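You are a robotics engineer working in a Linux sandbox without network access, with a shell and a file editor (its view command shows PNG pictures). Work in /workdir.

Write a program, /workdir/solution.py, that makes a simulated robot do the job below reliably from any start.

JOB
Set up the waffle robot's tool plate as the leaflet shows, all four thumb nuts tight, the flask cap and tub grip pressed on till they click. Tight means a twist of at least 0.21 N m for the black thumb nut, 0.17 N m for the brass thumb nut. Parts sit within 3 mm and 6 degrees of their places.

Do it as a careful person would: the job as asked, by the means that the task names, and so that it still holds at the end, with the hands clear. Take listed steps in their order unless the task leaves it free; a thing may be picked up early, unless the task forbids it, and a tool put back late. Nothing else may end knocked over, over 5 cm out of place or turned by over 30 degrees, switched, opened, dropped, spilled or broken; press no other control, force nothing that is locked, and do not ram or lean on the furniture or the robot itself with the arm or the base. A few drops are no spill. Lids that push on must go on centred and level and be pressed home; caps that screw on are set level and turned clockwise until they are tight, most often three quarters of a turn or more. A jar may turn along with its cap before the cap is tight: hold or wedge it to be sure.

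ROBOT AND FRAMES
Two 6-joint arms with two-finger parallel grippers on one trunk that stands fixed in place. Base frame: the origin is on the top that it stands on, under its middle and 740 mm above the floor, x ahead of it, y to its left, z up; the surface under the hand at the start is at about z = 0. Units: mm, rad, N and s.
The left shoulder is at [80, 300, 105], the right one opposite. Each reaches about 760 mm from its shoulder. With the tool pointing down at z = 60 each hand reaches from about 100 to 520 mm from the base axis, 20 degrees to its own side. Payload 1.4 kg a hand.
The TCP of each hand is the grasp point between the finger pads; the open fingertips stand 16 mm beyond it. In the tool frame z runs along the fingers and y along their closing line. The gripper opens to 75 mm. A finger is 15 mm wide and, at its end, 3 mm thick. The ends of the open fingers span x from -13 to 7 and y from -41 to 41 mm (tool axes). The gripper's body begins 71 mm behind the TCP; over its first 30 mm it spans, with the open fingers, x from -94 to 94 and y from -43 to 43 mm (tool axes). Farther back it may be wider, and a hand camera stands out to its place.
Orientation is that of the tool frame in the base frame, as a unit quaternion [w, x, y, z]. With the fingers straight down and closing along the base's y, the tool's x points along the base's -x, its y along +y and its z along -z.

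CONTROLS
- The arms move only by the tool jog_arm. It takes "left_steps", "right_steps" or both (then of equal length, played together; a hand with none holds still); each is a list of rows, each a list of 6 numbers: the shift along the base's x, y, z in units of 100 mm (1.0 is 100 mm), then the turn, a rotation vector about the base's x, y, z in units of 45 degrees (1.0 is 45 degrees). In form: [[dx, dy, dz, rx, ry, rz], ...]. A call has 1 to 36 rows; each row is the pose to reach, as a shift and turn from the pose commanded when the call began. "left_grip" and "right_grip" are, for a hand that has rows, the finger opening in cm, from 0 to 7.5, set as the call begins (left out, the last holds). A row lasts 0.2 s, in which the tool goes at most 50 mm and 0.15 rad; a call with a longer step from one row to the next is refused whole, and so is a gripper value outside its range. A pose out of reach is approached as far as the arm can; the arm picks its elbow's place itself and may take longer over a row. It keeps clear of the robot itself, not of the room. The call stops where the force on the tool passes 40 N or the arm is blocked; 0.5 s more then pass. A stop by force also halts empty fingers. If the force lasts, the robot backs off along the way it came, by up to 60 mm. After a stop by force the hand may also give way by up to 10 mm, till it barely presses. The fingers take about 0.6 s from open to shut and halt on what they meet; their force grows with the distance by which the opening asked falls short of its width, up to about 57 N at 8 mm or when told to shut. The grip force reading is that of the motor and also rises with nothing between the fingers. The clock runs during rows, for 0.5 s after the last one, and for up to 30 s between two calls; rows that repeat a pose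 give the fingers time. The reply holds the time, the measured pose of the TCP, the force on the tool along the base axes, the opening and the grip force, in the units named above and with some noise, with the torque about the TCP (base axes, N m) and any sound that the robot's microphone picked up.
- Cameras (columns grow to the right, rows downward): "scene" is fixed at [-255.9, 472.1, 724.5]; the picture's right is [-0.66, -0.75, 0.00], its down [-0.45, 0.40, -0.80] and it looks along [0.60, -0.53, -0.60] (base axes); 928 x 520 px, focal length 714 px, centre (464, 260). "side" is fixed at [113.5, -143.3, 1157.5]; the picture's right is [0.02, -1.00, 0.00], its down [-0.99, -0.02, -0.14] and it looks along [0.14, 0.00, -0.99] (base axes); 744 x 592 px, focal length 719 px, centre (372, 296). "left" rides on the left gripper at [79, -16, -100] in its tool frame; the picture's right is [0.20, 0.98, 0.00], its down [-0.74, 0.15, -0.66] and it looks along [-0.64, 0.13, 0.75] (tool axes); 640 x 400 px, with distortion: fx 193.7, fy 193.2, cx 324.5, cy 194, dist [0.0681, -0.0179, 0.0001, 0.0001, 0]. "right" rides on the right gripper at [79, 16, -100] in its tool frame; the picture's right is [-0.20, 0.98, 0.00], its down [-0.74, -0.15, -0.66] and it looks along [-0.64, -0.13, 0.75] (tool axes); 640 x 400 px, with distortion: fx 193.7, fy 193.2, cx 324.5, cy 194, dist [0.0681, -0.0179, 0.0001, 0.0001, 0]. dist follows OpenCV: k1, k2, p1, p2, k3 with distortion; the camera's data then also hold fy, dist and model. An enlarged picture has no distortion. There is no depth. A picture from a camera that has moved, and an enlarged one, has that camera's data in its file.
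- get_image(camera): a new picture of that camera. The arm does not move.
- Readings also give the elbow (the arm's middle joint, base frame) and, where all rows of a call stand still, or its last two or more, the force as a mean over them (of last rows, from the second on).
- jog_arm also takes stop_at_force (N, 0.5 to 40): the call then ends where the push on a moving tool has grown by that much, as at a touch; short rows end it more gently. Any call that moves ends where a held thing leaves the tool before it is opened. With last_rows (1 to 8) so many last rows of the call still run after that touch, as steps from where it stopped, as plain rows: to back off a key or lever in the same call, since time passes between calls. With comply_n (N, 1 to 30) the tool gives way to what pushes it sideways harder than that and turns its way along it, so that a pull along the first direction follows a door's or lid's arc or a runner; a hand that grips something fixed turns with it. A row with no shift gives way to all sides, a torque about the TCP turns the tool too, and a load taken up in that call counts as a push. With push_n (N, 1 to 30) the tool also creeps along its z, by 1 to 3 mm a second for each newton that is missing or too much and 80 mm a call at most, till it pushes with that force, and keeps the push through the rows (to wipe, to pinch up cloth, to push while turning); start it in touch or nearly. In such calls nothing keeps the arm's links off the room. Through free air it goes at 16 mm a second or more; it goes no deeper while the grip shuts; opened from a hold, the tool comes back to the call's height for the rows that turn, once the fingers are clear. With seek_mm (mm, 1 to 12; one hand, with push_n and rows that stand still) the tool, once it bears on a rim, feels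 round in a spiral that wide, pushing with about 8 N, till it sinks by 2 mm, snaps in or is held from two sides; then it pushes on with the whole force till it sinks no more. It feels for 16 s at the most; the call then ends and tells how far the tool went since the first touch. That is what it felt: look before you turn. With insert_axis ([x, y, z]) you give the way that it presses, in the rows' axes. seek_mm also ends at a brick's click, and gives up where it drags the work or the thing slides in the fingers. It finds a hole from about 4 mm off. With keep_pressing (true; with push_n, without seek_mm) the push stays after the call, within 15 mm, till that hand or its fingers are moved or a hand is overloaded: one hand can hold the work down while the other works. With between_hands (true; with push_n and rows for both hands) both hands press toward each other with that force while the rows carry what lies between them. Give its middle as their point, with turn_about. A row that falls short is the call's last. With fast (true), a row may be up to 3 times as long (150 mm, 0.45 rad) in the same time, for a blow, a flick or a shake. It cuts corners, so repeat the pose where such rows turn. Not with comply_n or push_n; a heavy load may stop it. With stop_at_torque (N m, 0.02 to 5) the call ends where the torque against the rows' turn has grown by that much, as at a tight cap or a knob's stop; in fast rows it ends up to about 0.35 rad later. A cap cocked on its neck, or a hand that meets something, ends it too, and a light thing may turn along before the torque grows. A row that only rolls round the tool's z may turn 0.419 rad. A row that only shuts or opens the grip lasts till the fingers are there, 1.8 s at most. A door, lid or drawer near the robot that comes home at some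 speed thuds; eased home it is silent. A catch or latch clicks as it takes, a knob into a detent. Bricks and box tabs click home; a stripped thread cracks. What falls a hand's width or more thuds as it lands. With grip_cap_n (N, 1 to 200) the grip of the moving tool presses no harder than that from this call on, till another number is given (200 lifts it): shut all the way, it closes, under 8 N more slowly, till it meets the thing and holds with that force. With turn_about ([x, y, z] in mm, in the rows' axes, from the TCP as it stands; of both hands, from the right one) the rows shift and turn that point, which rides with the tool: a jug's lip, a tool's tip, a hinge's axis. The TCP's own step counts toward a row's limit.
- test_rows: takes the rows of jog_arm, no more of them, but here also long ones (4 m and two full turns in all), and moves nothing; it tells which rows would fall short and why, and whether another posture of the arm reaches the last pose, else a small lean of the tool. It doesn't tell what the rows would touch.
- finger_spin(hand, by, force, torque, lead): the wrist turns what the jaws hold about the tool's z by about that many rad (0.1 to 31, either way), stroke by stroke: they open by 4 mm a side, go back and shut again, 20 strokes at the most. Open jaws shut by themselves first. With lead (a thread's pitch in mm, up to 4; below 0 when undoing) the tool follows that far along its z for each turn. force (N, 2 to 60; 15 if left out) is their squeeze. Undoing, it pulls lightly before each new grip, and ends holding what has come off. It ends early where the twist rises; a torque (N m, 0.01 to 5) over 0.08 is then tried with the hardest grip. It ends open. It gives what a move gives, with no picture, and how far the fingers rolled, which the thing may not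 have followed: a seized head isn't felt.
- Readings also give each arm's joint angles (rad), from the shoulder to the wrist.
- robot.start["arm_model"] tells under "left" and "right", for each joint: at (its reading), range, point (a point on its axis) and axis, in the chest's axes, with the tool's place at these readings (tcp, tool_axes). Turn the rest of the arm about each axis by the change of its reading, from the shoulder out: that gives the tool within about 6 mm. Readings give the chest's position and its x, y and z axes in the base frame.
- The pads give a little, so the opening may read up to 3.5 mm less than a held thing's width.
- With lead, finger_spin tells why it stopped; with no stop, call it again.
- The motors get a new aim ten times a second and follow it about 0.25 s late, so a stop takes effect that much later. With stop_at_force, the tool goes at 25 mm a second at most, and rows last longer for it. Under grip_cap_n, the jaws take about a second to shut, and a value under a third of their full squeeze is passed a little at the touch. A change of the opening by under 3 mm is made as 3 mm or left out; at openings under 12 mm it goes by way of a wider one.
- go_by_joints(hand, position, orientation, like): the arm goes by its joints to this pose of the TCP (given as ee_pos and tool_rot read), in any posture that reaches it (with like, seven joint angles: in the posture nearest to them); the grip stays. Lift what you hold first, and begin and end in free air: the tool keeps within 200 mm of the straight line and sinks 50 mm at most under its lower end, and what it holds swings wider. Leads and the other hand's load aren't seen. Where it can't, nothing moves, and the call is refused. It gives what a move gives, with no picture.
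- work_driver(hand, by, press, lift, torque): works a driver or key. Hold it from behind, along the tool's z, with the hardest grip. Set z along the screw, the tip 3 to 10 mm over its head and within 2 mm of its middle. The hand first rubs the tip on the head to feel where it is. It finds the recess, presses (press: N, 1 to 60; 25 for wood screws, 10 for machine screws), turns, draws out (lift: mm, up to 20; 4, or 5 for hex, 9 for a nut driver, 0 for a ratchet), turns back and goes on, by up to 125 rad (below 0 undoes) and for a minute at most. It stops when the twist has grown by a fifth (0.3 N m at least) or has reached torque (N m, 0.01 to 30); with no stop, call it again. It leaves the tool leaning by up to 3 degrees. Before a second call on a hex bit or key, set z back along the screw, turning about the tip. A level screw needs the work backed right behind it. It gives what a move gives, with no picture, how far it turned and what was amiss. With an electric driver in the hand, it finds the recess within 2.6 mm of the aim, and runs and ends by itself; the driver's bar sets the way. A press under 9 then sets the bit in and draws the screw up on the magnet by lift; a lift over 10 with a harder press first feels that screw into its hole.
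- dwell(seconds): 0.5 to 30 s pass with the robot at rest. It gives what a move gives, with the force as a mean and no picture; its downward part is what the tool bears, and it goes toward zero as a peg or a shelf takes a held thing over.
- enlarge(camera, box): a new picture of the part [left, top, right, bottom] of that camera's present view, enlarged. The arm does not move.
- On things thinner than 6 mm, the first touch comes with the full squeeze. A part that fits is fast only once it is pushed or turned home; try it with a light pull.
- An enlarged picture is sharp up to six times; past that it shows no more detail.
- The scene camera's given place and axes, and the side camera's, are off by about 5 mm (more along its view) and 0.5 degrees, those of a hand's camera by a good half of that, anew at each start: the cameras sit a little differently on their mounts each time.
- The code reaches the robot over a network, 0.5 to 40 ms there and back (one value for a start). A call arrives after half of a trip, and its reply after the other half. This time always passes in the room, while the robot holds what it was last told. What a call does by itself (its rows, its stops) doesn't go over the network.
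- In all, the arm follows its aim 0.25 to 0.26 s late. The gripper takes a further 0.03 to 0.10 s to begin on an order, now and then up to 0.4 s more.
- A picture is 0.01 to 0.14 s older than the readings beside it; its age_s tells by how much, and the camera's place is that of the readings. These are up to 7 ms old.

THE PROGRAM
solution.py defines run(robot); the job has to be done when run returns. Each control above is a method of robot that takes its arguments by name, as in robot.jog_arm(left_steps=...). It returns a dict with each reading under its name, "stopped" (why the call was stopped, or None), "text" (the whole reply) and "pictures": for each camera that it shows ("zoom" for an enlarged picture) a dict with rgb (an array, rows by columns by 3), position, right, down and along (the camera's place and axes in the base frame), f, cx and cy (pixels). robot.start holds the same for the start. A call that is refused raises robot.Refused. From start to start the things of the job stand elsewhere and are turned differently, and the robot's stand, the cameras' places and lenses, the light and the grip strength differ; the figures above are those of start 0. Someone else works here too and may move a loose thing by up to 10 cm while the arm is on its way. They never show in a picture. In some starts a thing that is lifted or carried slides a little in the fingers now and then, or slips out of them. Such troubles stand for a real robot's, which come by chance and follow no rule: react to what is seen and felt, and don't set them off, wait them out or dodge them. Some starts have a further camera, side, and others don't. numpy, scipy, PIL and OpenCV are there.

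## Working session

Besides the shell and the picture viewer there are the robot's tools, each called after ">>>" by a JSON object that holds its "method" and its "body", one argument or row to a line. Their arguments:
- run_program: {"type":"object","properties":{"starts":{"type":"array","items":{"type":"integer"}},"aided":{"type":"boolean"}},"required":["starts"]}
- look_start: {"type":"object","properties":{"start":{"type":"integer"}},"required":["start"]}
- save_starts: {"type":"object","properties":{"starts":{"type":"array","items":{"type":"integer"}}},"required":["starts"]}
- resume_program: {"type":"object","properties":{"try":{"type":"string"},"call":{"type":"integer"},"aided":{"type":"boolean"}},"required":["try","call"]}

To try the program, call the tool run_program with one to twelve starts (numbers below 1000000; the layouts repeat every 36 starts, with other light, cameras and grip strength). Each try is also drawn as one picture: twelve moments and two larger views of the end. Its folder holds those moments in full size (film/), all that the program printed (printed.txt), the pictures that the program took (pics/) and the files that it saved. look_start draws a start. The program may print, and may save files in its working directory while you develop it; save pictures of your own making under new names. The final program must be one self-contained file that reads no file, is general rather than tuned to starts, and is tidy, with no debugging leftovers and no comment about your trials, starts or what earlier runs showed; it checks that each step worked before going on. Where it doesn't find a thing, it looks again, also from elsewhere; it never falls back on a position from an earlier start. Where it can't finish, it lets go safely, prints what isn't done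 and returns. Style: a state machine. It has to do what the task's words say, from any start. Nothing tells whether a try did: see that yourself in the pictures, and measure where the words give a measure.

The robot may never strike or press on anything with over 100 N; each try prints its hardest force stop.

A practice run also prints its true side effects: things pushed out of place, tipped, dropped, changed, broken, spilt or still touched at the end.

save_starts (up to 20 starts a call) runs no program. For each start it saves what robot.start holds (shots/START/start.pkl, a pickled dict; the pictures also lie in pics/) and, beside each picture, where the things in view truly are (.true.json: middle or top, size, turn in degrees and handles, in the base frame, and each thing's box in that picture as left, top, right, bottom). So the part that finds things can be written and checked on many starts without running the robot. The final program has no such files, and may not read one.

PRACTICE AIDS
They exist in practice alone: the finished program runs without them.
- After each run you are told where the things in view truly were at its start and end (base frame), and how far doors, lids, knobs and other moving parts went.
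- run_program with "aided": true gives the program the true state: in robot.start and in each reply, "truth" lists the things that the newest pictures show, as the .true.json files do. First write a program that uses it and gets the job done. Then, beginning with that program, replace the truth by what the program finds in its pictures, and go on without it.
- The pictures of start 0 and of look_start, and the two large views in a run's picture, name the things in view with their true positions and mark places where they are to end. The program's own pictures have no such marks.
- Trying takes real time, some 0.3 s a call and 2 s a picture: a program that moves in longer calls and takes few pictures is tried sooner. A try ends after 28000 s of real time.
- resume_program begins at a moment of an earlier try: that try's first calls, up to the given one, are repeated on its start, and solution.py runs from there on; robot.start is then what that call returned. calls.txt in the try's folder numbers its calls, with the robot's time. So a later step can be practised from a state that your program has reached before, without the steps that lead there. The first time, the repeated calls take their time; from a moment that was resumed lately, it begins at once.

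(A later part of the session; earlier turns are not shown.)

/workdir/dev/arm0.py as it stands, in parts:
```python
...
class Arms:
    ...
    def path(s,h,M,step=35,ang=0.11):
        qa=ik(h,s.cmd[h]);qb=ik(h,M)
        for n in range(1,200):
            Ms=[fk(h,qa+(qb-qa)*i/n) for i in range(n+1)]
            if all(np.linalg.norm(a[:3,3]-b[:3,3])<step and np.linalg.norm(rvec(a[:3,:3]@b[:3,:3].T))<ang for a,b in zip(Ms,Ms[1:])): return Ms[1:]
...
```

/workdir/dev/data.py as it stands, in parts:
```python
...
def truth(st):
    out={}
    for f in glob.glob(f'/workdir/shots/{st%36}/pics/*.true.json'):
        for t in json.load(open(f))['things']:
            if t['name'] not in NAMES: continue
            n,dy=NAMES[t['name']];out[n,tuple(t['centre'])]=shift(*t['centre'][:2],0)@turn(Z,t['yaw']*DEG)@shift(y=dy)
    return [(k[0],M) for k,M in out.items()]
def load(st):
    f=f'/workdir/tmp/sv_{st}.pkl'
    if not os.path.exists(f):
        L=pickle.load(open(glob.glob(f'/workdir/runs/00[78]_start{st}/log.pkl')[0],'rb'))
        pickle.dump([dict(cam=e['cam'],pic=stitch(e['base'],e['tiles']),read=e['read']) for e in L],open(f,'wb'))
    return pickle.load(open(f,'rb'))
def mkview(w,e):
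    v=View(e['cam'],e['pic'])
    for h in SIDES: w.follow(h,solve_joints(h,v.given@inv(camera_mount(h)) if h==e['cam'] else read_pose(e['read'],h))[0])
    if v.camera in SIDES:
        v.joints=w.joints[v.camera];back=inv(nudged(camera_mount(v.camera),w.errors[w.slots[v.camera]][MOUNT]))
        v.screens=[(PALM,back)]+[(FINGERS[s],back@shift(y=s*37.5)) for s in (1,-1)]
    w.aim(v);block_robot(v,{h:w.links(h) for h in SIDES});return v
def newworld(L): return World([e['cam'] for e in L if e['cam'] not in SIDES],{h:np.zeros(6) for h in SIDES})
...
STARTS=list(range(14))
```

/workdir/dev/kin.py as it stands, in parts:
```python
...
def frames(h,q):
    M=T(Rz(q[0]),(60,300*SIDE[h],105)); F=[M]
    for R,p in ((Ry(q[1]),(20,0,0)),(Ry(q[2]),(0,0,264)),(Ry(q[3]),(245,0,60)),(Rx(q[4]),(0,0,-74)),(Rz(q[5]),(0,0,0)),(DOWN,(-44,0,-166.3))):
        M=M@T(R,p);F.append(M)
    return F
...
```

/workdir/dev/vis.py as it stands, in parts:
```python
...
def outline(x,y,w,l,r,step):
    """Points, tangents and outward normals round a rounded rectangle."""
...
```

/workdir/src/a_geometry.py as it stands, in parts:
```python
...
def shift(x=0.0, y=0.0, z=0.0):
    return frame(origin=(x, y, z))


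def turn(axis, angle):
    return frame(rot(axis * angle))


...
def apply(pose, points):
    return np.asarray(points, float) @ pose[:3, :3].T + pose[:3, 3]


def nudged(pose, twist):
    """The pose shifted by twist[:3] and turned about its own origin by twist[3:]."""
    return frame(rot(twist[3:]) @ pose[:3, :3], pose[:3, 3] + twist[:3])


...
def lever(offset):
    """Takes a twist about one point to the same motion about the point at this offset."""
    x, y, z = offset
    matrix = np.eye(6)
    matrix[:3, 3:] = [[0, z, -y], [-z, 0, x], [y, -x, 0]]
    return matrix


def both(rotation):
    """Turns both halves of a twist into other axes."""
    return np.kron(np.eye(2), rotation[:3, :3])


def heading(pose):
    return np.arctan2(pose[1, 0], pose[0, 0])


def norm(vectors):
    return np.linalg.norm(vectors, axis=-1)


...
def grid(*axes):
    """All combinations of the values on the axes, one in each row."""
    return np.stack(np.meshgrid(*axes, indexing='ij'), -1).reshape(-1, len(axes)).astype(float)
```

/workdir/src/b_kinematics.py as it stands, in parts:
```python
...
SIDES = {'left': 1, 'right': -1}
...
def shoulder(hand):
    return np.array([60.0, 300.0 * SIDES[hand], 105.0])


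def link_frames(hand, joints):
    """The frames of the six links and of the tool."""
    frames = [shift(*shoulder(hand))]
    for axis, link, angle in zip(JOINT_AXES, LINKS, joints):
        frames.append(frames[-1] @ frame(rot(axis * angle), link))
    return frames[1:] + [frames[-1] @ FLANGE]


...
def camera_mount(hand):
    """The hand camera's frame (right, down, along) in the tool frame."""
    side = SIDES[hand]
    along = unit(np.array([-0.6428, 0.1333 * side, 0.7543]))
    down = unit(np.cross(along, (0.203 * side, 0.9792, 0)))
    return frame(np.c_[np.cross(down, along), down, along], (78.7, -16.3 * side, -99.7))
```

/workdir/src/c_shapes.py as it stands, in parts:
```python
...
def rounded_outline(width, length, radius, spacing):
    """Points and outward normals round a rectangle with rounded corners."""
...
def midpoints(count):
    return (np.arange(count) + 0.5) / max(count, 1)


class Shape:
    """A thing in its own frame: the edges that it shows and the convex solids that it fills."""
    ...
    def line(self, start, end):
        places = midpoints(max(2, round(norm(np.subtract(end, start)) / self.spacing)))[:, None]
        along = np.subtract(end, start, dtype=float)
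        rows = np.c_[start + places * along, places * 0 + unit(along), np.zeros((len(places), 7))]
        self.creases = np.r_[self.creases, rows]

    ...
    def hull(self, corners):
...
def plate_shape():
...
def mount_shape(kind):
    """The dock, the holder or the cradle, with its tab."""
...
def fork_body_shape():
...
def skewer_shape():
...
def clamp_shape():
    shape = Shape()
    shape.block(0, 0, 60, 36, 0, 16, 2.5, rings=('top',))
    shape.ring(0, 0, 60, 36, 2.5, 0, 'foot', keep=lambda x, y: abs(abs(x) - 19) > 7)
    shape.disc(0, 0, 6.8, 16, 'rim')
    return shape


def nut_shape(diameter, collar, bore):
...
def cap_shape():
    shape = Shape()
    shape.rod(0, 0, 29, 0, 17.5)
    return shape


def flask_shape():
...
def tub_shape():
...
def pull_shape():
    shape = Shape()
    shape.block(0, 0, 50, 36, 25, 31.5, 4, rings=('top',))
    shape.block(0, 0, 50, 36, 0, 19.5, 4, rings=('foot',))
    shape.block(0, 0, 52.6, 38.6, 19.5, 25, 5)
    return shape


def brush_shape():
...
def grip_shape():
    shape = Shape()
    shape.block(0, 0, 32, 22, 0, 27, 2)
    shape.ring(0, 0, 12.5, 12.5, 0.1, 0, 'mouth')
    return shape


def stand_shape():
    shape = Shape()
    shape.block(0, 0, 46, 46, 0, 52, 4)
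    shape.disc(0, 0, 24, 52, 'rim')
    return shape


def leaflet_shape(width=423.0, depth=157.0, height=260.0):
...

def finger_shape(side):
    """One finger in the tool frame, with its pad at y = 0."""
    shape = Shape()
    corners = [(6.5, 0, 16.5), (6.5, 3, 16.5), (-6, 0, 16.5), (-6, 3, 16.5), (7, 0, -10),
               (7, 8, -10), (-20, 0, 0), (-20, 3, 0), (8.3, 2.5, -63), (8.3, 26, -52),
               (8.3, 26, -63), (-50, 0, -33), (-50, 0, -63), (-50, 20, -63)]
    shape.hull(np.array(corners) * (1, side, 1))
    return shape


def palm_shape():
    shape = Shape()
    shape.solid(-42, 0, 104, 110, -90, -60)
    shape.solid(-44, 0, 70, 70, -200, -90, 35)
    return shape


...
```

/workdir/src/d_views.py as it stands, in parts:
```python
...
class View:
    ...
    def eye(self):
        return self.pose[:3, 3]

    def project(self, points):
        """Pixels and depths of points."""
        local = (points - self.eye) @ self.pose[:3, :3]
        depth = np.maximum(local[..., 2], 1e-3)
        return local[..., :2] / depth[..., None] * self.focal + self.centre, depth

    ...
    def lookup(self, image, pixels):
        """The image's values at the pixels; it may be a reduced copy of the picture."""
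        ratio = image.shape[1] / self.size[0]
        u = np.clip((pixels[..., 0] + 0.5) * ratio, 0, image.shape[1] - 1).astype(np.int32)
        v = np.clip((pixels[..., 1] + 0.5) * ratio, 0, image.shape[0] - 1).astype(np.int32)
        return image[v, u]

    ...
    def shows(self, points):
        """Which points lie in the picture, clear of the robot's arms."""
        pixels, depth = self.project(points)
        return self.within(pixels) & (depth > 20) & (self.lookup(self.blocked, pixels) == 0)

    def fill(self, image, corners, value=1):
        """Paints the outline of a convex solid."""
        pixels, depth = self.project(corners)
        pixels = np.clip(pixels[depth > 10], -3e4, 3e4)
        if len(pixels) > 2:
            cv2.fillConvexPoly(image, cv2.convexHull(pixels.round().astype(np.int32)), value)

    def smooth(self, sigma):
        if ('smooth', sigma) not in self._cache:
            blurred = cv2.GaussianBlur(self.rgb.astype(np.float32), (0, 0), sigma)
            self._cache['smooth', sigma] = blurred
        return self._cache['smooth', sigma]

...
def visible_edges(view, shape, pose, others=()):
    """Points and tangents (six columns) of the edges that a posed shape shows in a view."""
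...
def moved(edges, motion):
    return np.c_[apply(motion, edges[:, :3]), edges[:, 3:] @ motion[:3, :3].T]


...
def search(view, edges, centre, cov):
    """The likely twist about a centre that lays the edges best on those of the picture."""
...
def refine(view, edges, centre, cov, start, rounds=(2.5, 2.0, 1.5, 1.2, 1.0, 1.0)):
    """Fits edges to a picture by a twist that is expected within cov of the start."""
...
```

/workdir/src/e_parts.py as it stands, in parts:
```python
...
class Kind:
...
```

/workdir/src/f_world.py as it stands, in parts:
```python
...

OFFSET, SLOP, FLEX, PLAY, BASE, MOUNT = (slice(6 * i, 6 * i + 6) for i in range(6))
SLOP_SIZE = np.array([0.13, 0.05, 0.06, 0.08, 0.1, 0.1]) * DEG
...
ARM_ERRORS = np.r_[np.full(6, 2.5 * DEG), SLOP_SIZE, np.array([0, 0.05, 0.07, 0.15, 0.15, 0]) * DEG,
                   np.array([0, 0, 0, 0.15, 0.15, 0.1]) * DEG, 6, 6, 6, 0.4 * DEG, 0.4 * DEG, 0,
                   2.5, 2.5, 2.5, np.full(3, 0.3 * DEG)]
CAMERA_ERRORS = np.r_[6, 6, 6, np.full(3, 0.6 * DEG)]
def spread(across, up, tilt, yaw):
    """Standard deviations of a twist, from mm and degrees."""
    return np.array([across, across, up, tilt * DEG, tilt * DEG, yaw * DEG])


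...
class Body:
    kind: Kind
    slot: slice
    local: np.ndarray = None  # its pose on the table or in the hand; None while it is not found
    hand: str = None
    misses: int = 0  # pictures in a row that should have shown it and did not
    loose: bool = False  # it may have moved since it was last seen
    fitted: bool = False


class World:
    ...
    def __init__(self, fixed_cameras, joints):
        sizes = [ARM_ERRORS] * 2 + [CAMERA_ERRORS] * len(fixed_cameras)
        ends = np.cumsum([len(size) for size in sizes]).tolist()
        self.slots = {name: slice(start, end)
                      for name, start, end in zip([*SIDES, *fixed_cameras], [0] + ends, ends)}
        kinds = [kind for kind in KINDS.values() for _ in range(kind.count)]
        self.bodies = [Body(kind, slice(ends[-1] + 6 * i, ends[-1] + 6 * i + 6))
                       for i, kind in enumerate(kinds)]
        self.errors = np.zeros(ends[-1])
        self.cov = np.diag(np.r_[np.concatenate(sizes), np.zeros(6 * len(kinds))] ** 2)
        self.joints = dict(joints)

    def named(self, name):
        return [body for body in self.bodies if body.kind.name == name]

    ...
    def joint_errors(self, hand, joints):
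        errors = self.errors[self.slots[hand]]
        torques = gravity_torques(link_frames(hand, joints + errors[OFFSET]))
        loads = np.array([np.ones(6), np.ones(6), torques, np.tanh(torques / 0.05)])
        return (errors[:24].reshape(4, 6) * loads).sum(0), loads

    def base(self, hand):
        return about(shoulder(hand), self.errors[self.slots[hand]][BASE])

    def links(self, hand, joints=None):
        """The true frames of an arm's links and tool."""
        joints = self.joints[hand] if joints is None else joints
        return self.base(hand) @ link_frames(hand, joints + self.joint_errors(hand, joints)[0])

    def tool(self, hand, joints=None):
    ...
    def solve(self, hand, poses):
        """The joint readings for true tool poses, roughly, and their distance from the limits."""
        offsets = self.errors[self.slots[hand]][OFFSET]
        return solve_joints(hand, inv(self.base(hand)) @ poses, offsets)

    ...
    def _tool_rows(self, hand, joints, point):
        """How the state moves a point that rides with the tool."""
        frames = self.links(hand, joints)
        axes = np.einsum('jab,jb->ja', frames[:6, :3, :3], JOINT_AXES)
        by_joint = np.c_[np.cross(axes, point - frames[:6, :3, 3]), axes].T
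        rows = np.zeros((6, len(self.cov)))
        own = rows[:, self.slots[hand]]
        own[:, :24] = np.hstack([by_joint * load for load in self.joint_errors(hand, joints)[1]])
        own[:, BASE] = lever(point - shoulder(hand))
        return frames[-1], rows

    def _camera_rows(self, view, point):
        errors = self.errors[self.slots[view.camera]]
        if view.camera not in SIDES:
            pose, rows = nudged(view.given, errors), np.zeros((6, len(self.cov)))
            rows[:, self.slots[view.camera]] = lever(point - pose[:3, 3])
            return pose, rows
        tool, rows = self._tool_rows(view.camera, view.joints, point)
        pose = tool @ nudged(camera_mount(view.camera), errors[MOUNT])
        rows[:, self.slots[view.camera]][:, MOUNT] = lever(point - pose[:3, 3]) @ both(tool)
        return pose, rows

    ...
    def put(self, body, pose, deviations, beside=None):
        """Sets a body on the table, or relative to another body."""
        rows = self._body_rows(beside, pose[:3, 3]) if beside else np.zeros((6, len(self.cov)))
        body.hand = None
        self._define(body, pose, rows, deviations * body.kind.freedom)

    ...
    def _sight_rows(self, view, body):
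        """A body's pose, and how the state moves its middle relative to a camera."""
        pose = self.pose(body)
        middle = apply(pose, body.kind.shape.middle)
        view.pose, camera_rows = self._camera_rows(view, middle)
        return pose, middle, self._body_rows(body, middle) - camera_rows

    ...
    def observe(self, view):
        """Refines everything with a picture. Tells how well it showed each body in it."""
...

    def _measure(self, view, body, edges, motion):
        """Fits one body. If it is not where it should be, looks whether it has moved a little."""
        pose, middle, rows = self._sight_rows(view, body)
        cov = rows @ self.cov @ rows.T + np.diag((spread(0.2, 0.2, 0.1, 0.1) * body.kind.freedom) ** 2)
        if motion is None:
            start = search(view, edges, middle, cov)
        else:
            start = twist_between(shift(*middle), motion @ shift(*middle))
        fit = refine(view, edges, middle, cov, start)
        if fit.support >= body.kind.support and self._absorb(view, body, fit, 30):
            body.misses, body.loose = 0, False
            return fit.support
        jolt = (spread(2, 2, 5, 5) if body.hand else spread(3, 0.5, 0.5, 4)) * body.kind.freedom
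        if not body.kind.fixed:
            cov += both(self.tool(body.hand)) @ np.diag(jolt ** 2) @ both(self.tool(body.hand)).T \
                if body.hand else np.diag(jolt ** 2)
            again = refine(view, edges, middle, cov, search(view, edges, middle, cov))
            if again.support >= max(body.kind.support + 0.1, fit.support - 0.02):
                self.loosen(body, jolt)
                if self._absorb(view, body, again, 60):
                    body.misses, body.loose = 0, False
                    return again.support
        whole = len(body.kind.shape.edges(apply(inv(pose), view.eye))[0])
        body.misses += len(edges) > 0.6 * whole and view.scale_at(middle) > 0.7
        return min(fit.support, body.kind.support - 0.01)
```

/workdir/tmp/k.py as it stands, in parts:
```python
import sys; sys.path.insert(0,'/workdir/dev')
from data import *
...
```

View /workdir/tmp/a.png

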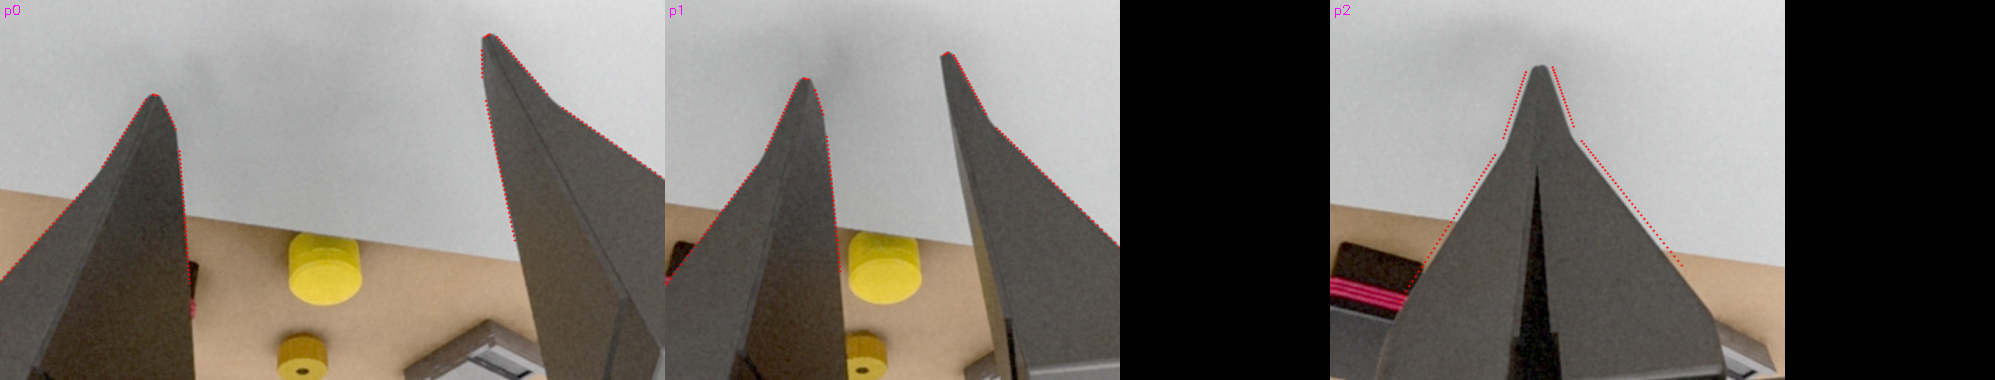

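```bash
cd /workdir; python3 - <<'E'
p='src/c_shapes.py';s=open(p).read()
a=s.index('def finger_shape');b=s.index('def palm_shape')
s=s[:a]+'''OPEN = 75.0
TIP_IN, TIP_OUT, TIP_BACK = (5.94, 0.17, 16.2), (6.89, 2.71, 16.47), (-5.34, -0.12, 15.15)
KNUCKLE, ROOT, HEEL = (6.99, 7.56, -11.41), (7.24, 24.99, -53.71), (-39.68, 1.13, -24.2)


def finger_shape(side):
    """One finger in the tool frame, with its pad at y = 0."""
    shape = Shape()
    corners = [TIP_IN, TIP_OUT, TIP_BACK, KNUCKLE, ROOT, HEEL, (7, 0, -10), (8, 2.5, -63),
               (8, 26, -63), (-50, 1, -63), (-50, 20, -63)]
    shape.hull(np.array(corners) * (1, side, 1))
    return shape


def open_fingers_shape():
    """The outline that the open fingers show to their own camera."""
    shape = Shape(1.0)
    for side, (start, end, first, last) in itertools.product((1, -1), (
            (TIP_OUT, KNUCKLE, 0.08, 0.9), (KNUCKLE, ROOT, 0.05, 0.8), (TIP_IN, TIP_OUT, 0.2, 0.8),
            (TIP_IN, TIP_BACK, 0.25, 0.85), (TIP_BACK, HEEL, 0.08, 0.7))):
        start, end = (np.array([start, end]) + Y * OPEN / 2) * (1, side, 1)
        shape.line(start + first * (end - start), start + last * (end - start))
    shape.radius = 60.0
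    return shape


'''+s[b:]
open(p,'w').write(s)
p='src/f_world.py';s=open(p).read()
s=s.replace("OFFSET, SLOP, FLEX, PLAY, BASE, MOUNT = (slice(6 * i, 6 * i + 6) for i in range(6))","OFFSET, SLOP, FLEX, PLAY, BASE, TIP, MOUNT = (slice(6 * i, 6 * i + 6) for i in range(7))")
s=s.replace('''6, 6, 6, 0.4 * DEG, 0.4 * DEG, 0,
                   2.5, 2.5, 2.5, np.full(3, 0.3 * DEG)]''','''6, 6, 6, 0.4 * DEG, 0.4 * DEG, 0,
                   0.8, 0.3, 1.0, np.full(3, 0.1 * DEG), 3, 2.5, 3.5, np.full(3, 0.25 * DEG)]''')
s=s.replace('''        self.errors = np.zeros(ends[-1])
        self.cov = np.diag(np.r_[np.concatenate(sizes), np.zeros(6 * len(kinds))] ** 2)
''','''        self.fingers = {hand: Body(OPEN_FINGERS, slice(-6, None), np.eye(4), hand) for hand in SIDES}
        self.errors = np.zeros(ends[-1])
        self.cov = np.diag(np.r_[np.concatenate(sizes), np.zeros(6 * len(kinds) + 6)] ** 2)
''')
s=s.replace('''        return self.base(hand) @ link_frames(hand, joints + self.joint_errors(hand, joints)[0])
''','''        frames = self.base(hand) @ link_frames(hand, joints + self.joint_errors(hand, joints)[0])
        frames[-1] = frames[-1] @ self.tip(hand)
        return frames
''')
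s=s.replace('''    def links(self''','''    def tip(self, hand):
        return nudged(np.eye(4), self.errors[self.slots[hand]][TIP])

    def mount(self, hand):
        return nudged(camera_mount(hand), self.errors[self.slots[hand]][MOUNT])

    def links(self''')
s=s.replace("inv(self.base(hand)) @ poses, offsets)","inv(self.base(hand)) @ poses @ inv(self.tip(hand)), offsets)")
s=s.replace('''        own[:, BASE] = lever(point - shoulder(hand))
''','''        own[:, BASE] = lever(point - shoulder(hand))
        own[:, TIP] = lever(point - frames[-1, :3, 3]) @ both(frames[-1])
''')
s=s.replace('''        errors = self.errors[self.slots[view.camera]]
        if view.camera not in SIDES:
            pose, rows = nudged(view.given, errors), np.zeros((6, len(self.cov)))
''','''        if view.camera not in SIDES:
            pose = nudged(view.given, self.errors[self.slots[view.camera]])
            rows = np.zeros((6, len(self.cov)))
''').replace("tool @ nudged(camera_mount(view.camera), errors[MOUNT])","tool @ self.mount(view.camera)")
s=s.replace('''    def _measure(self''','''    def observe_fingers(self, view):
        """Learns how a camera sits on its hand from the open fingers' outline."""
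        body = self.fingers[view.camera]
        pose = self._sight_rows(view, body)[0]
        edges = moved(body.kind.shape.creases[:, :6], pose)
        support = self._measure(view, body, edges[view.shows(edges[:, :3])], None)
        return support >= body.kind.support

    def _measure(self''')
s=s.replace("    fitted: bool = False\n","    fitted: bool = False\n")
open(p,'w').write(s)
p='src/e_parts.py';s=open(p).read()
s+="OPEN_FINGERS = Kind('fingers', open_fingers_shape(), fixed=True, support=0.6)\n"
open(p,'w').write(s)
p='dev/data.py';s=open(p).read()
s=s.replace("v.joints=w.joints[v.camera];back=inv(nudged(camera_mount(v.camera),w.errors[w.slots[v.camera]][MOUNT]))","v.joints=w.joints[v.camera]\n        if w.fingers[v.camera].misses==0 and not getattr(w,'cal'+v.camera,0): setattr(w,'cal'+v.camera,w.observe_fingers(v))\n        w.fingers[v.camera].misses=0;back=inv(w.mount(v.camera))")
open(p,'w').write(s)
E
cat > tmp/t.py <<'E'
import sys; sys.path.insert(0,'/workdir/dev')
from data import *
import collections
C=collections.defaultdict(list);S=collections.defaultdict(list);TC=[]
for st in STARTS:
    L=load(st);w=newworld(L)
    for n,M in truth(st):
        b=[b for b in w.named(n) if b.local is None][0];w.put(b,M,spread(.4,.05,.05,.5));b.loose=False
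    for i,e in enumerate(L):
        v=mkview(w,e);s=w.observe(v)
        for b,x in s.items(): S[b.kind.name].append(x)
        P=grid(np.arange(60,560,10),np.arange(-600,600,10),[0]);P=P[v.shows(P)];c=v.lookup(v.smooth(1.2),v.project(P)[0])+4
        lg=np.log(c);u=lg[:,0]-lg[:,1];vv=lg[:,1]-lg[:,2];ok=(u>.08)&(u<.6)&(vv>.08)&(vv<.7)&(c[:,0]>50)
        if ok.sum()<200: continue
        ref=np.median(lg[ok],0);TC.append(np.r_[np.exp(ref),ref[0]-ref[1],ref[1]-ref[2]])
        def feat(c): l=np.log(c+4)-ref;return np.c_[l[:,1],l[:,0]-l[:,1],l[:,1]-l[:,2]]
        C['table'].append(feat(c[ok]-4)[::10])
        for b,x in s.items():
            if x<.55: continue
            sh=b.kind.shape;k={'tub':[0],'skewer':[0],'brush':[0],'flask':[1],'pull':[0]}.get(b.kind.name,range(len(sh.solids)))
            m=np.zeros(v.rgb.shape[:2],np.uint8)
            for j in k: v.fill(m,apply(b.local,sh.solids[j]))
            for o,M in v.screens:
                for q in o.solids: v.fill(m,apply(v.pose@M,q),0)
            m=cv2.erode(m,np.ones((5,5)))&(v.blocked==0);c=v.smooth(1.2)[m>0]
            if len(c)>40: C[b.kind.name].append(feat(c[np.random.randint(len(c),size=40)]))
    print(st,*[(w.errors[w.slots[h]][TIP][:3],w.errors[w.slots[h]][MOUNT][:3]) for h in SIDES])
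print(np.percentile(TC,[0,5,50,95,100],axis=0))
for k,x in C.items():
    x=np.vstack(x);print(k.ljust(7),*[np.percentile(x[:,j],[2,15,50,85,98]) for j in range(3)],np.percentile(S[k],[3,10,50]) if k in S else '')
E
python3 tmp/t.py | sed 's/array//g'
```

```text
0 (([-0.19,  0.2 , -0.37]), ([ 0.56, -3.24, -0.05])) (([-1.09,  0.1 , -0.74]), ([-2.34, -0.66,  1.68]))
1 (([-0.47, -0.02, -0.28]), ([ 1.28, -2.68, -3.9 ])) (([-0.22, -0.63, -1.01]), ([ 1.63, -0.54, -1.39]))
2 (([-0.6 ,  0.11, -0.06]), ([-0.25, -2.04,  3.08])) (([-0.77,  0.06, -1.06]), ([ 1.38,  0.42, -0.96]))
3 (([-1.09,  0.02,  0.43]), ([-0.55, -3.41, -2.16])) (([ 1.39,  0.38, -1.95]), ([-2.18, -1.88,  4.75]))
4 (([-0.47, -0.11, -0.01]), ([ 2.86, -1.17, -2.57])) (([-0.63,  0.16, -0.11]), ([1.15, 1.26, 1.38]))
5 (([-0.56, -0.16, -0.21]), ([ 1.96, -1.46,  1.64])) (([-1.09, -0.06, -0.19]), ([0.72, 0.44, 1.71]))
6 (([-0.64, -0.29, -0.09]), ([-2.34,  2.88,  3.51])) (([-0.63, -0.12, -0.47]), ([ 1.55, -0.79,  3.62]))
7 (([-0.73,  0.05, -0.4 ]), ([-4.02, -1.92,  8.26])) (([-1.26,  0.17, -0.32]), ([0.43, 0.38, 0.73]))
8 (([-0.46, -0.  , -0.82]), ([-1.62,  0.1 ,  5.54])) (([-0.93, -0.01, -0.96]), ([ 4.02, -1.63, -1.84]))
9 (([-0.97,  0.14, -0.06]), ([ 0.35, -1.08, -0.41])) (([-0.57,  0.06, -0.87]), ([-1.16,  1.19, -0.29]))
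10 (([-0.98, -0.01, -0.73]), ([-0.77, -0.28,  1.72])) (([-1.01, -0.18, -0.39]), ([ 0.81, -0.84, -0.34]))
11 (([-1.03, -0.15,  0.11]), ([ 3.25,  1.07, -0.46])) (([-1.02, -0.09, -0.8 ]), ([ 0.55, -1.2 , -2.52]))
12 (([-0.59,  0.26, -0.79]), ([-2.13,  1.52,  3.03])) (([-0.66,  0.11, -1.46]), ([ 2.01, -0.67,  1.18]))
13 (([-0.94,  0.04,  0.18]), ([-1.73,  2.38,  4.52])) (([-1.12,  0.2 , -0.12]), ([-0.11,  0.5 ,  0.39]))
[[103.08  84.34  56.97   0.13   0.15]
 [116.58  92.99  65.95   0.17   0.22]
 [140.69 109.94  81.6    0.24   0.3 ]
 [173.93 135.27 104.06   0.28   0.38]
 [198.46 150.04 111.69   0.3    0.43]]
table   [-0.52 -0.15  0.    0.13  0.23] [-0.09 -0.03 -0.    0.02  0.06] [-0.14 -0.07 -0.    0.05  0.14] 
cradle  [-1.12 -0.66 -0.23  0.11  0.28] [-2.45 -1.54 -0.95 -0.47 -0.37] [-1.32 -1.12 -0.98 -0.77 -0.64] [0.66 0.92 0.97]
holder  [-3.36 -2.86 -1.59 -0.92 -0.05] [0.38 0.99 1.6  2.49 2.96] [-0.69 -0.47 -0.31  0.46  0.87] [0.83 0.92 0.98]
dock    [-2.78 -1.79 -1.17 -0.61 -0.34] [-0.67 -0.39 -0.27 -0.21  0.28] [-0.69 -0.53 -0.36 -0.28  0.23] [0.52 0.78 0.94]
brush   [-0.32 -0.17  0.23  0.34  0.42] [-2.54 -2.05 -1.58 -1.25 -0.71] [0.14 0.31 0.39 0.67 1.04] [0.43 0.8  0.93]
skewer  [-0.3   0.11  0.64  0.77  0.86] [-0.28 -0.25 -0.23 -0.19 -0.11] [-0.35 -0.3  -0.25 -0.2  -0.11] [0.68 0.78 0.9 ]
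flask   [-0.    0.16  0.31  0.45  0.58] [-0.25 -0.22 -0.2  -0.17 -0.12] [-0.37 -0.3  -0.26 -0.21 -0.15] [0.58 0.63 0.77]
nut     [-2.99 -2.32 -1.63 -1.23 -0.49] [-0.64 -0.39 -0.26  0.15  0.4 ] [-0.61 -0.5  -0.37 -0.01  0.47] [0.75 0.82 0.94]
tub     [-0.2   0.06  0.54  0.74  0.84] [-0.29 -0.25 -0.22 -0.18 -0.13] [-0.36 -0.3  -0.25 -0.18 -0.12] [0.5  0.6  0.81]
body    [-1.54 -0.91 -0.14  0.16  0.36] [-0.29 -0.26 -0.23 -0.15  0.16] [-0.45 -0.38 -0.31 -0.23  0.23] [0.75 0.86 0.96]
pull    [-2.65 -1.89 -1.58 -1.22 -0.56] [-0.73 -0.51 -0.31 -0.14  1.08] [-0.73 -0.56 -0.42 -0.3   0.  ] [0.51 0.67 0.78]
clamp   [-0.67 -0.19  0.36  0.61  0.77] [-0.3  -0.28 -0.26 -0.14 -0.02] [-0.39 -0.34 -0.3  -0.21 -0.05] [0.68 0.83 0.93]
brass   [-1.1  -0.57 -0.02  0.16  0.6 ] [-0.13 -0.02  0.02  0.2   0.26] [0.05 1.16 1.62 2.   2.32] [0.78 0.85 0.93]
cap     [-0.08  0.12  0.47  0.59  0.68] [-0.13 -0.07 -0.04 -0.01  0.03] [0.49 0.88 1.82 2.63 3.  ] [0.83 0.88 0.97]
```

```bash
cd /workdir; python3 - <<'E'
p='src/c_shapes.py';s=open(p).read()
s=s.replace('''TIP_IN, TIP_OUT, TIP_BACK = (5.94, 0.17, 16.2), (6.89, 2.71, 16.47), (-5.34, -0.12, 15.15)
KNUCKLE, ROOT, HEEL = (6.99, 7.56, -11.41), (7.24, 24.99, -53.71), (-39.68, 1.13, -24.2)''','''TIP_IN, TIP_OUT, TIP_BACK = (5.04, 0.17, 15.6), (5.99, 2.71, 15.87), (-6.24, -0.12, 14.55)
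KNUCKLE, ROOT, HEEL = (6.09, 7.56, -12.01), (6.34, 24.99, -54.31), (-40.58, 1.13, -24.8)''').replace("HEEL, (7, 0, -10), (8, 2.5, -63),\n               (8, 26, -63)","HEEL, (6, 0, -10), (7, 2.5, -63),\n               (7, 26, -63)")
open(p,'w').write(s)
p='src/f_world.py';s=open(p).read()
s=s.replace("0.8, 0.3, 1.0, np.full","0.5, 0.3, 0.7, np.full")
open(p,'w').write(s)
E
cat > src/e_parts.py <<'E'
from d_views import *

# ------------------------------------------------------------------------------------- parts

UPRIGHT = np.eye(4)


@dataclass(eq=False)
class Kind:
    name: str
    shape: Shape
    colour: str = 'grey'
    core: tuple = ()  # width, length, bottom and top of the plain piece by which it is spotted
    count: int = 1
    folds: int = 1  # how many times it looks the same in a turn; 0 if it is round
    fixed: bool = False
    support: float = 0.5  # the share of its edges that a picture must show
    rests: tuple = (UPRIGHT,)  # the ways it may lie on the table, the usual one first

    @property
    def freedom(self):
        return np.array([1, 1, 1, 1, 1, 1 if self.folds else 0.01])


def lying(shape, axis, degrees):
    """The pose of a shape that is tipped over about an axis and lies on the table."""
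    tipped = turn(axis, degrees * DEG)
    return shift(z=-apply(tipped, np.vstack(shape.solids))[:, 2].min()) @ tipped


KINDS = {kind.name: kind for kind in (
    Kind('plate', plate_shape(), 'grey', (350, 200, 0, 12), fixed=True),
    Kind('leaflet', leaflet_shape(), fixed=True),
    Kind('stand', stand_shape(), 'grey', (46, 46, 0, 52), folds=4, fixed=True),
    Kind('cradle', mount_shape('cradle'), 'blue', (58, 130, 0, 16)),
    Kind('holder', mount_shape('holder'), 'red', (58, 58, 0, 36)),
    Kind('dock', mount_shape('dock'), 'black', (70, 54, 0, 12)),
    Kind('nut', nut_shape(28, 19, 8.7), 'black', (28, 28, 5, 16), count=3, folds=0),
    Kind('body', fork_body_shape(), 'grey', (60, 44, 0, 16), folds=2),
    Kind('skewer', skewer_shape(), 'white', (12, 36, 0, 12), count=2),
    Kind('clamp', clamp_shape(), 'grey', (60, 36, 0, 16), folds=2),
    Kind('brass', nut_shape(24, 18, 6.6), 'yellow', (24, 24, 5, 16), folds=0),
    Kind('tub', tub_shape(), 'white', (50, 122, 0, 36), support=0.45),
    Kind('flask', flask_shape(), 'white', (46, 46, 14, 26), folds=0, support=0.45),
    Kind('grip', grip_shape(), 'grey', (32, 22, 0, 27), folds=2, rests=(lying(grip_shape(), X, 90), UPRIGHT)),
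    Kind('cap', cap_shape(), 'yellow', (29, 29, 0, 18), folds=0),
    Kind('brush', brush_shape(), 'green', (30, 30, 48, 72), folds=0),
    Kind('pull', pull_shape(), 'corded', (51, 37, 0, 32), folds=2, support=0.45),
)}
OPEN_FINGERS = Kind('fingers', open_fingers_shape(), fixed=True, support=0.6)
E
cat > src/g_finder.py <<'E'
from f_world import *

# ------------------------------------------------------------------------------------ finder

CELL = 2.0
AREA_X, AREA_Y = np.arange(-20, 740, CELL), np.arange(-900, 900, CELL)
AREA = grid(AREA_X, AREA_Y, [0]).reshape(len(AREA_X), len(AREA_Y), 3).astype(np.float32)


def ramp(values, low, high):
    return np.clip((values - low) / (high - low), 0, 1)


def colour_maps(view):
    """How much each pixel has each of the parts' colours, judged against the table's brown."""
    small = cv2.resize(view.smooth(1.2), None, fx=0.5, fy=0.5, interpolation=cv2.INTER_AREA)
    logs = np.log(small + 4)
    tones = np.dstack([logs[..., 1], logs[..., 0] - logs[..., 1], logs[..., 1] - logs[..., 2]])
    spots = AREA[20:300:4, ::4].reshape(-1, 3)
    samples = view.lookup(tones, view.project(spots[view.shows(spots)])[0])
    brown = samples[(samples[:, 0] > 3.7) & (abs(samples[:, 1:] - 0.35) < 0.27).all(1)]
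    if len(brown) < 30:
        return None
    light, warm, yellow = np.moveaxis(tones - np.median(brown, 0), -1, 0)
    red = ramp(warm, 0.15, 0.4) * ramp(warm - yellow, 0.3, 0.6)
    blue = ramp(yellow + warm, -0.75, -1.0) * ramp(light, -1.6, -1.3)
    neutral = ramp(warm + yellow, -0.2, -0.38) * (1 - blue) * ramp(yellow, 0.05, -0.05)
    dark = ramp(light, -0.6, -1.0) * (1 - blue) * ramp(yellow, 0.8, 0.5)
    black = np.maximum(dark, neutral * ramp(light, 0.0, -0.3))
    return {'red': red, 'blue': blue, 'black': black * (1 - red), 'corded': np.maximum(black, red),
            'grey': np.maximum(neutral, dark) * (1 - red), 'white': neutral * ramp(light, -0.5, -0.2),
            'green': ramp(warm, -0.4, -0.7) * ramp(yellow, -0.2, 0.0),
            'yellow': ramp(yellow, 0.25, 0.6) * ramp(warm, -0.5, -0.3) * ramp(warm, 0.6, 0.4)}


def explained(world, view):
    """Where the picture shows the robot or a body that is already known."""
    mask = view.blocked.copy()
    things = [(shape, view.pose @ place) for shape, place in view.screens]
    things += [(body.kind.shape, world.pose(body)) for body in world.found()]
    for shape, pose in things:
        for corners in shape.solids[1 if shape is KINDS['plate'].shape else 0:]:
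            view.fill(mask, apply(pose, corners))
    return cv2.dilate(mask, np.ones((5, 5), np.uint8))


def table_map(view, image, height):
    """An image as it lies on the level plane at a height; 0.5 where it tells nothing."""
    axes = view.pose[:3, :3].T
    ratio = image.shape[1] / view.size[0]
    lens = np.array([[view.focal, 0, view.centre[0]], [0, view.focal, view.centre[1]], [0, 0, 1]])
    plane = np.c_[CELL * Y, CELL * X, np.array([AREA_X[0], AREA_Y[0], height]) - view.eye]
    homography = np.diag([ratio, ratio, 1]) @ lens @ axes @ plane
    flat = cv2.warpPerspective(image, homography, AREA.shape[1::-1], borderValue=0.5,
                               flags=cv2.INTER_LINEAR | cv2.WARP_INVERSE_MAP)
    depth = homography[2] @ np.array([0, 0, 1]) + np.add.outer(
        homography[2, 1] * np.arange(len(AREA_X)), homography[2, 0] * np.arange(len(AREA_Y)))
    return np.where(depth > 20, flat, np.float32(0.5))


def spot(view, paint, kind, rest):
    """Poses at which a patch of the kind's colour has the outline of its core, with scores."""
    width, length, bottom, top = kind.core
    middle = apply(rest, (0, 0, (bottom + top) / 2))
    width, length, height = abs(rest[:3, :3]) @ (width, length, top - bottom)
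    patch = np.minimum(*(table_map(view, paint, middle[2] + side * (height / 2 - 1))
                         for side in (1, -1)))
    is_round = not kind.folds and abs(rest[2, 2]) > 0.9
    corner = width / 2 - 2.5 if is_round else 2.0
    spacing = (width + length) / 12
    inner = rounded_outline(width - 5, length - 5, corner, spacing)[0]
    outer = rounded_outline(width + 8, length + 8, corner + 6.5, spacing)[0]
    probes = np.r_[inner, inner[::2] / 2, outer]
    inside = len(probes) - len(outer)
    weights = np.r_[np.full(inside, 0.5 / inside), np.full(len(outer), -0.5 / len(outer))]
    window = max(1, int(min(width, length) / CELL * 0.6))
    margin = int(np.hypot(width, length) / 2 / CELL) + 5
    stride = 3 if width > 200 else 1
    dense = cv2.blur(patch, (window, window)) > 0.68
    dense &= cv2.blur(patch, (2 * margin, 2 * margin)) < 0.93
    cells = np.argwhere(dense[::stride, ::stride]) * stride
    if not len(cells):
        return []
    patch = np.pad(patch, margin, constant_values=0.5)
    index = (cells + margin) @ (patch.shape[1], 1)
    quarters = 2 if abs(width - length) > 3 else 1
    yaws = [0.0] if is_round else np.pi / 2 * quarters * midpoints(int(quarters * margin / 1.6))
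    scores = np.array([patch.ravel()[index[:, None] + (apply(turn(Z, yaw), probes)[:, :2] / CELL)
                       .round().astype(int) @ (patch.shape[1], 1)] @ weights + 0.5 for yaw in yaws])
    best, found = scores.max(0), []
    while len(found) < 3 + kind.count and best.max() > 0.7:
        i = best.argmax()
        place = shift(*AREA[tuple(cells[i])]) @ turn(Z, yaws[scores[:, i].argmax()])
        alike = 4 if not kind.folds else kind.folds if abs(rest[2, 2]) > 0.9 else 1
        for quarter in range(0, max(4 // alike, 1), quarters):
            found_pose = place @ turn(Z, quarter * np.pi / 2) @ shift(-middle[0], -middle[1]) @ rest
            yield best[i], found_pose
        found.append(i)
        best[norm(cells - cells[i]) * CELL < max(width, length) / 2] = 0


@dataclass
class Sighting:
    kind: Kind
    pose: np.ndarray
    support: float
    patch: float
    shown: float  # the share of its edges that lie in the open

    @property
    def merit(self):
        return self.support + self.patch + 0.3 * self.shown - self.kind.support


def try_pose(world, view, kind, pose, deviations, patch=0.85):
    """Fits a kind of part near a pose."""
    others = [(body.kind.shape, world.pose(body)) for body in world.found()]
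    cov = np.diag((deviations * kind.freedom) ** 2)
    for _ in range(2):
        edges = visible_edges(view, kind.shape, pose, others)
        if len(edges) < 20:
            return None
        middle = apply(pose, kind.shape.middle)
        fit = refine(view, edges, middle, cov, search(view, edges, middle, cov), (2.0, 1.4, 1.0))
        pose, cov = fit.motion @ pose, cov / 25
        if fit.support < kind.support - 0.1:
            return None
    shown = len(edges) / len(kind.shape.edges(apply(inv(pose), view.eye))[0])
    return Sighting(kind, pose, fit.support, patch, shown)


def sightings(world, view, kinds):
    """What a picture shows of these kinds of part, the most convincing first."""
    colours = colour_maps(view)
    if colours is None:
        return []
    known = cv2.resize(explained(world, view), colours['red'].shape[::-1],
                       interpolation=cv2.INTER_NEAREST)
    found = []
    for kind in kinds:
        paint = np.where(known, 0.5, colours[kind.colour]).astype(np.float32)
        for rest in kind.rests:
            for patch, pose in spot(view, paint, kind, rest):
                size = spread(5, 4, 0.3, 1.5) if kind.name == 'plate' else spread(2, 0.3, 0.3, 5)
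                found.append(try_pose(world, view, kind, pose, size, patch))
    return sorted(filter(None, found), key=lambda sighting: -sighting.merit)
E
cat > tmp/t.py <<'E'
import sys; sys.path.insert(0,'/workdir/dev')
from data import *
from g_finder import *
import collections
out=[]
for st in map(int,sys.argv[2:]):
    L=load(st);w=newworld(L);tr=truth(st)
    for n,M in tr:
        b=[b for b in w.named(n) if b.local is None][0];w.put(b,M,spread(.4,.05,.05,.5));b.loose=False
    vs=[]
    for e in L: v=mkview(w,e);w.observe(v);vs.append(v)
    T=[(b.kind,b.local) for b in w.found()]
    for b in w.bodies: b.local=None
    for i,v in enumerate(vs):
        t=time.time()
        pl=sightings(w,v,[KINDS['plate']]) if i<2 else []
        for s in pl: out.append((st,i,'plate',s.pose,s.support,s.patch,s.shown,'?'))
        if pl and w.named('plate')[0].local is None: w.named('plate')[0].local=pl[0].pose
        for s in sightings(w,v,[k for k in KINDS.values() if k.core and k.name!='plate']):
            near=[(k,M) for k,M in T if norm((M-s.pose)[:2,3])<25]
            lab='-' if not near else near[0][0].name
            if near and near[0][0] is s.kind:
                M=near[0][1];d=(heading(M)-heading(s.pose))*s.kind.folds
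                lab='ok' if norm((M-s.pose)[:2,3])<3.5 and np.cos(d)>np.cos(.1*max(1,s.kind.folds)) else 'off'
            out.append((st,i,s.kind.name,s.pose,s.support,s.patch,s.shown,lab))
        for k,M in T:
            sh=len(visible_edges(v,k.shape,M))/len(k.shape.edges(apply(inv(M),v.eye))[0])
            if sh>.85: out.append((st,i,k.name,M,0,0,sh,'truth'))
    print(st,round(time.time()-t,1),end='; ',flush=True)
pickle.dump(out,open(sys.argv[1],'wb'))
E
cat > tmp/l.py <<'E'
import sys; sys.path.insert(0,'/workdir/dev')
from data import *
import collections
O=pickle.load(open('tmp/f1.pkl','rb'))+pickle.load(open('tmp/f2.pkl','rb'))
for n in KINDS:
    o=[x for x in O if x[2]==n];m=lambda x:x[4]+x[5]+.3*x[6]
    ok=[x for x in o if x[7]=='ok'];tr=[x for x in o if x[7]=='truth'];bad=sorted([x for x in o if x[7] not in('ok','truth')],key=lambda x:-m(x))
    if not ok: continue
    hit=[any(y[:2]==x[:2] and norm((y[3]-x[3])[:2,3])<5 for y in ok) for x in tr]
    print(n.ljust(7),f'{sum(hit)}/{len(tr)}',np.percentile([m(x) for x in ok],[5,20,50]),'| bad',' '.join(f'{x[0]}.{x[1]}:{x[7]}:{x[4]:.2f}+{x[5]:.2f}={m(x):.2f}' for x in bad[:5]))
for n in ('plate','stand','grip'):
  for st in STARTS:
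    o=sorted([x for x in O if x[2]==n and x[0]==st],key=lambda x:-m(x));seen=[]
    for x in o:
        if all(norm((x[3]-y[3])[:2,3])>30 for y in seen): seen.append(x)
    print(n,st,' '.join(f'({x[3][0,3]:.0f},{x[3][1,3]:.0f},z{x[3][2,3]:.0f},{heading(x[3])/DEG:.0f}){x[7]}:{m(x):.2f}' for x in seen[:2]),end=' | ' if st%2==0 else '\n')
E
export OMP_NUM_THREADS=1 OPENBLAS_NUM_THREADS=1; time (python3 tmp/t.py tmp/f1.pkl 0 1 2 3 4 5 6 & python3 tmp/t.py tmp/f2.pkl 7 8 9 10 11 12 13; wait); python3 tmp/l.py
```

```text
0 2.0; 7 1.9; 1 2.6; 8 2.9; 2 3.1; 9 2.4; 3 2.8; 10 2.8; 4 3.0; 11 2.8; 5 2.4; 12 2.0; 6 1.9; 13 2.7; cradle  37/39 [1.92 2.07 2.2 ] | bad 3.1:off:0.99+0.96=2.24 3.0:off:0.99+0.93=2.22 0.7:off:0.91+0.95=2.12 13.5:off:0.84+0.98=2.11 0.0:off:0.99+0.90=2.09
holder  57/60 [2.03 2.13 2.17] | bad 3.3:off:0.88+0.99=2.17 12.3:off:0.89+0.98=2.17 8.2:off:0.85+1.00=2.15 3.5:off:0.79+0.98=2.06 3.3:off:0.83+0.99=2.06
dock    38/41 [1.75 2.07 2.15] | bad 3.5:off:0.94+0.93=2.17 0.5:off:0.77+0.94=1.98 0.8:off:0.75+0.93=1.96 7.4:off:0.73+0.93=1.95 0.1:off:0.74+0.94=1.95
nut     212/220 [1.92 2.05 2.17] | bad 1.5:-:0.70+0.79=1.79 1.8:-:0.73+0.75=1.79 6.3:-:0.65+0.75=1.66 0.0:-:0.52+0.82=1.63 3.2:-:0.55+0.78=1.63
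body    45/45 [1.91 2.09 2.2 ] | bad 5.2:clamp:0.49+0.86=1.65 9.1:clamp:0.47+0.87=1.64 12.0:clamp:0.45+0.88=1.63 1.7:-:0.53+0.84=1.63 12.1:clamp:0.46+0.87=1.63
skewer  115/116 [1.91 2.1  2.17] | bad 4.6:off:0.93+0.94=2.03 10.8:off:0.79+0.99=2.01 10.5:off:0.78+0.98=2.00 0.1:off:0.65+1.00=2.00 10.6:off:0.85+0.92=1.97
clamp   50/51 [1.96 2.1  2.15] | bad 13.4:body:0.76+0.95=2.01 8.2:body:0.84+0.87=2.01 0.7:body:0.86+0.84=2.00 13.0:body:0.76+0.91=1.97 1.8:body:0.76+0.91=1.97
brass   61/65 [1.93 2.06 2.14] | bad 8.0:-:0.60+0.86=1.76 8.0:-:0.57+0.87=1.74 2.0:-:0.58+0.84=1.72 4.4:-:0.54+0.88=1.72 2.0:-:0.54+0.85=1.69
tub     16/20 [1.73 1.85 1.96] | bad 3.0:off:0.83+0.91=2.04 11.9:off:0.70+0.97=1.94 0.9:off:0.73+0.92=1.91 6.0:off:0.66+0.92=1.88 12.9:off:0.72+0.91=1.85
flask   38/43 [1.59 1.73 1.9 ] | bad 3.0:off:0.88+0.82=2.01 3.1:off:0.84+0.84=1.98 3.3:off:0.54+0.80=1.64 13.1:-:0.56+0.75=1.61 4.1:-:0.54+0.76=1.60
cap     73/74 [2.06 2.18 2.26] | bad 12.1:brass:0.66+0.85=1.81 4.7:brass:0.57+0.89=1.76 9.9:brass:0.53+0.93=1.76 13.1:brass:0.62+0.83=1.75 4.1:brass:0.61+0.84=1.75
brush   52/53 [1.89 2.08 2.18] | bad 3.0:off:0.95+0.97=2.22 4.0:off:0.40+0.75=1.45
pull    51/60 [1.75 1.92 2.03] | bad 3.1:off:0.85+0.98=2.13 3.0:off:0.84+0.91=2.05 8.8:dock:0.73+0.82=1.83 4.1:dock:0.73+0.81=1.82 3.5:dock:0.73+0.80=1.81
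plate 0 (315,-150,z0,-90)?:2.12 | plate 1 (315,150,z-1,-90)?:2.17 (672,261,z-5,-94)?:1.52
plate 2 (315,-251,z-2,-90)?:2.17 (672,-331,z-1,-91)?:1.48 | plate 3 (314,-150,z2,-90)?:2.19
plate 4 (315,-250,z0,-90)?:2.12 | plate 5 (315,-150,z-0,-90)?:2.06
plate 6 (315,50,z-0,-90)?:2.19 (685,97,z-11,-91)?:1.50 | plate 7 (315,250,z0,-90)?:2.09
plate 8 (315,-250,z-0,-90)?:2.08 (651,-207,z-3,-90)?:1.39 | plate 9 (315,-150,z-0,-90)?:2.19 (660,-116,z-12,-90)?:1.51
plate 10 (315,-150,z1,-90)?:2.05 | plate 11 (315,-150,z1,-90)?:2.15
plate 12 (315,-150,z0,-90)?:2.19 (694,-65,z-10,-96)?:1.47 | plate 13 (315,150,z-1,-90)?:2.20 (672,212,z-1,-97)?:1.49
stand 0 (496,-451,z-0,90)-:2.26 (532,-38,z0,67)-:1.69 | stand 1 (496,-151,z-0,0)-:2.29 (118,135,z0,12)body:1.69
stand 2 (495,-550,z-0,0)-:2.26 (556,-650,z-0,68)-:1.68 | stand 3 (496,-450,z-0,0)-:2.27 (241,76,z-1,37)dock:1.62
stand 4 (496,-551,z-1,-0)-:2.28 (624,-446,z0,14)-:1.72 | stand 5 (495,-450,z0,0)-:2.28 (242,100,z-0,9)dock:1.76
stand 6 (495,-250,z-0,90)-:2.29 (311,-257,z0,11)-:1.64 | stand 7 (495,-50,z-0,-0)-:2.29 (270,-103,z-0,64)-:1.65
stand 8 (495,-551,z-0,90)-:2.28 (457,162,z-0,80)body:1.67 | stand 9 (496,-451,z-1,-0)-:2.24 (257,79,z-1,13)dock:1.82
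stand 10 (495,-450,z-0,0)-:2.23 (276,-660,z-0,55)-:1.63 | stand 11 (495,-451,z-0,-0)-:2.20 (157,163,z-0,51)body:1.65
stand 12 (495,-450,z-0,0)-:2.28 (552,192,z-0,81)body:1.73 | stand 13 (495,-150,z-0,-0)-:2.29 (332,603,z0,67)body:1.79
grip 0 (476,-342,z11,-83)-:2.21 (470,-179,z-0,166)pull:1.94 | grip 1 (684,-79,z11,-166)-:2.24 (200,-240,z11,142)pull:1.84
grip 2 (446,-361,z11,-137)-:2.10 (105,-758,z11,101)-:1.95 | grip 3 (490,-314,z11,31)-:2.20 (502,-342,z11,-150)-:1.94
grip 4 (551,-334,z11,-108)-:2.10 (593,-50,z11,19)-:1.81 | grip 5 (439,-50,z11,-10)-:2.13 (409,-424,z11,-139)-:1.92
grip 6 (624,-186,z11,-3)-:2.16 (386,-161,z11,-62)pull:1.84 | grip 7 (442,373,z11,22)-:2.23 (210,-175,z11,64)-:1.98
grip 8 (517,-488,z11,-131)-:2.24 (470,202,z11,-11)-:1.85 | grip 9 (464,-142,z11,5)-:2.23 (523,-404,z11,-107)-:1.84
grip 10 (550,-458,z11,164)-:2.00 (572,87,z11,3)-:1.82 | grip 11 (536,-398,z11,-129)-:2.10 (130,-734,z12,-71)-:2.03
grip 12 (449,-265,z11,-18)-:2.26 (293,-554,z11,-103)-:1.81 | grip 13 (455,268,z11,155)-:2.27 (159,481,z11,-142)-:1.84
real	4m32.780s
user	8m50.930s
sys	0m3.838s
```

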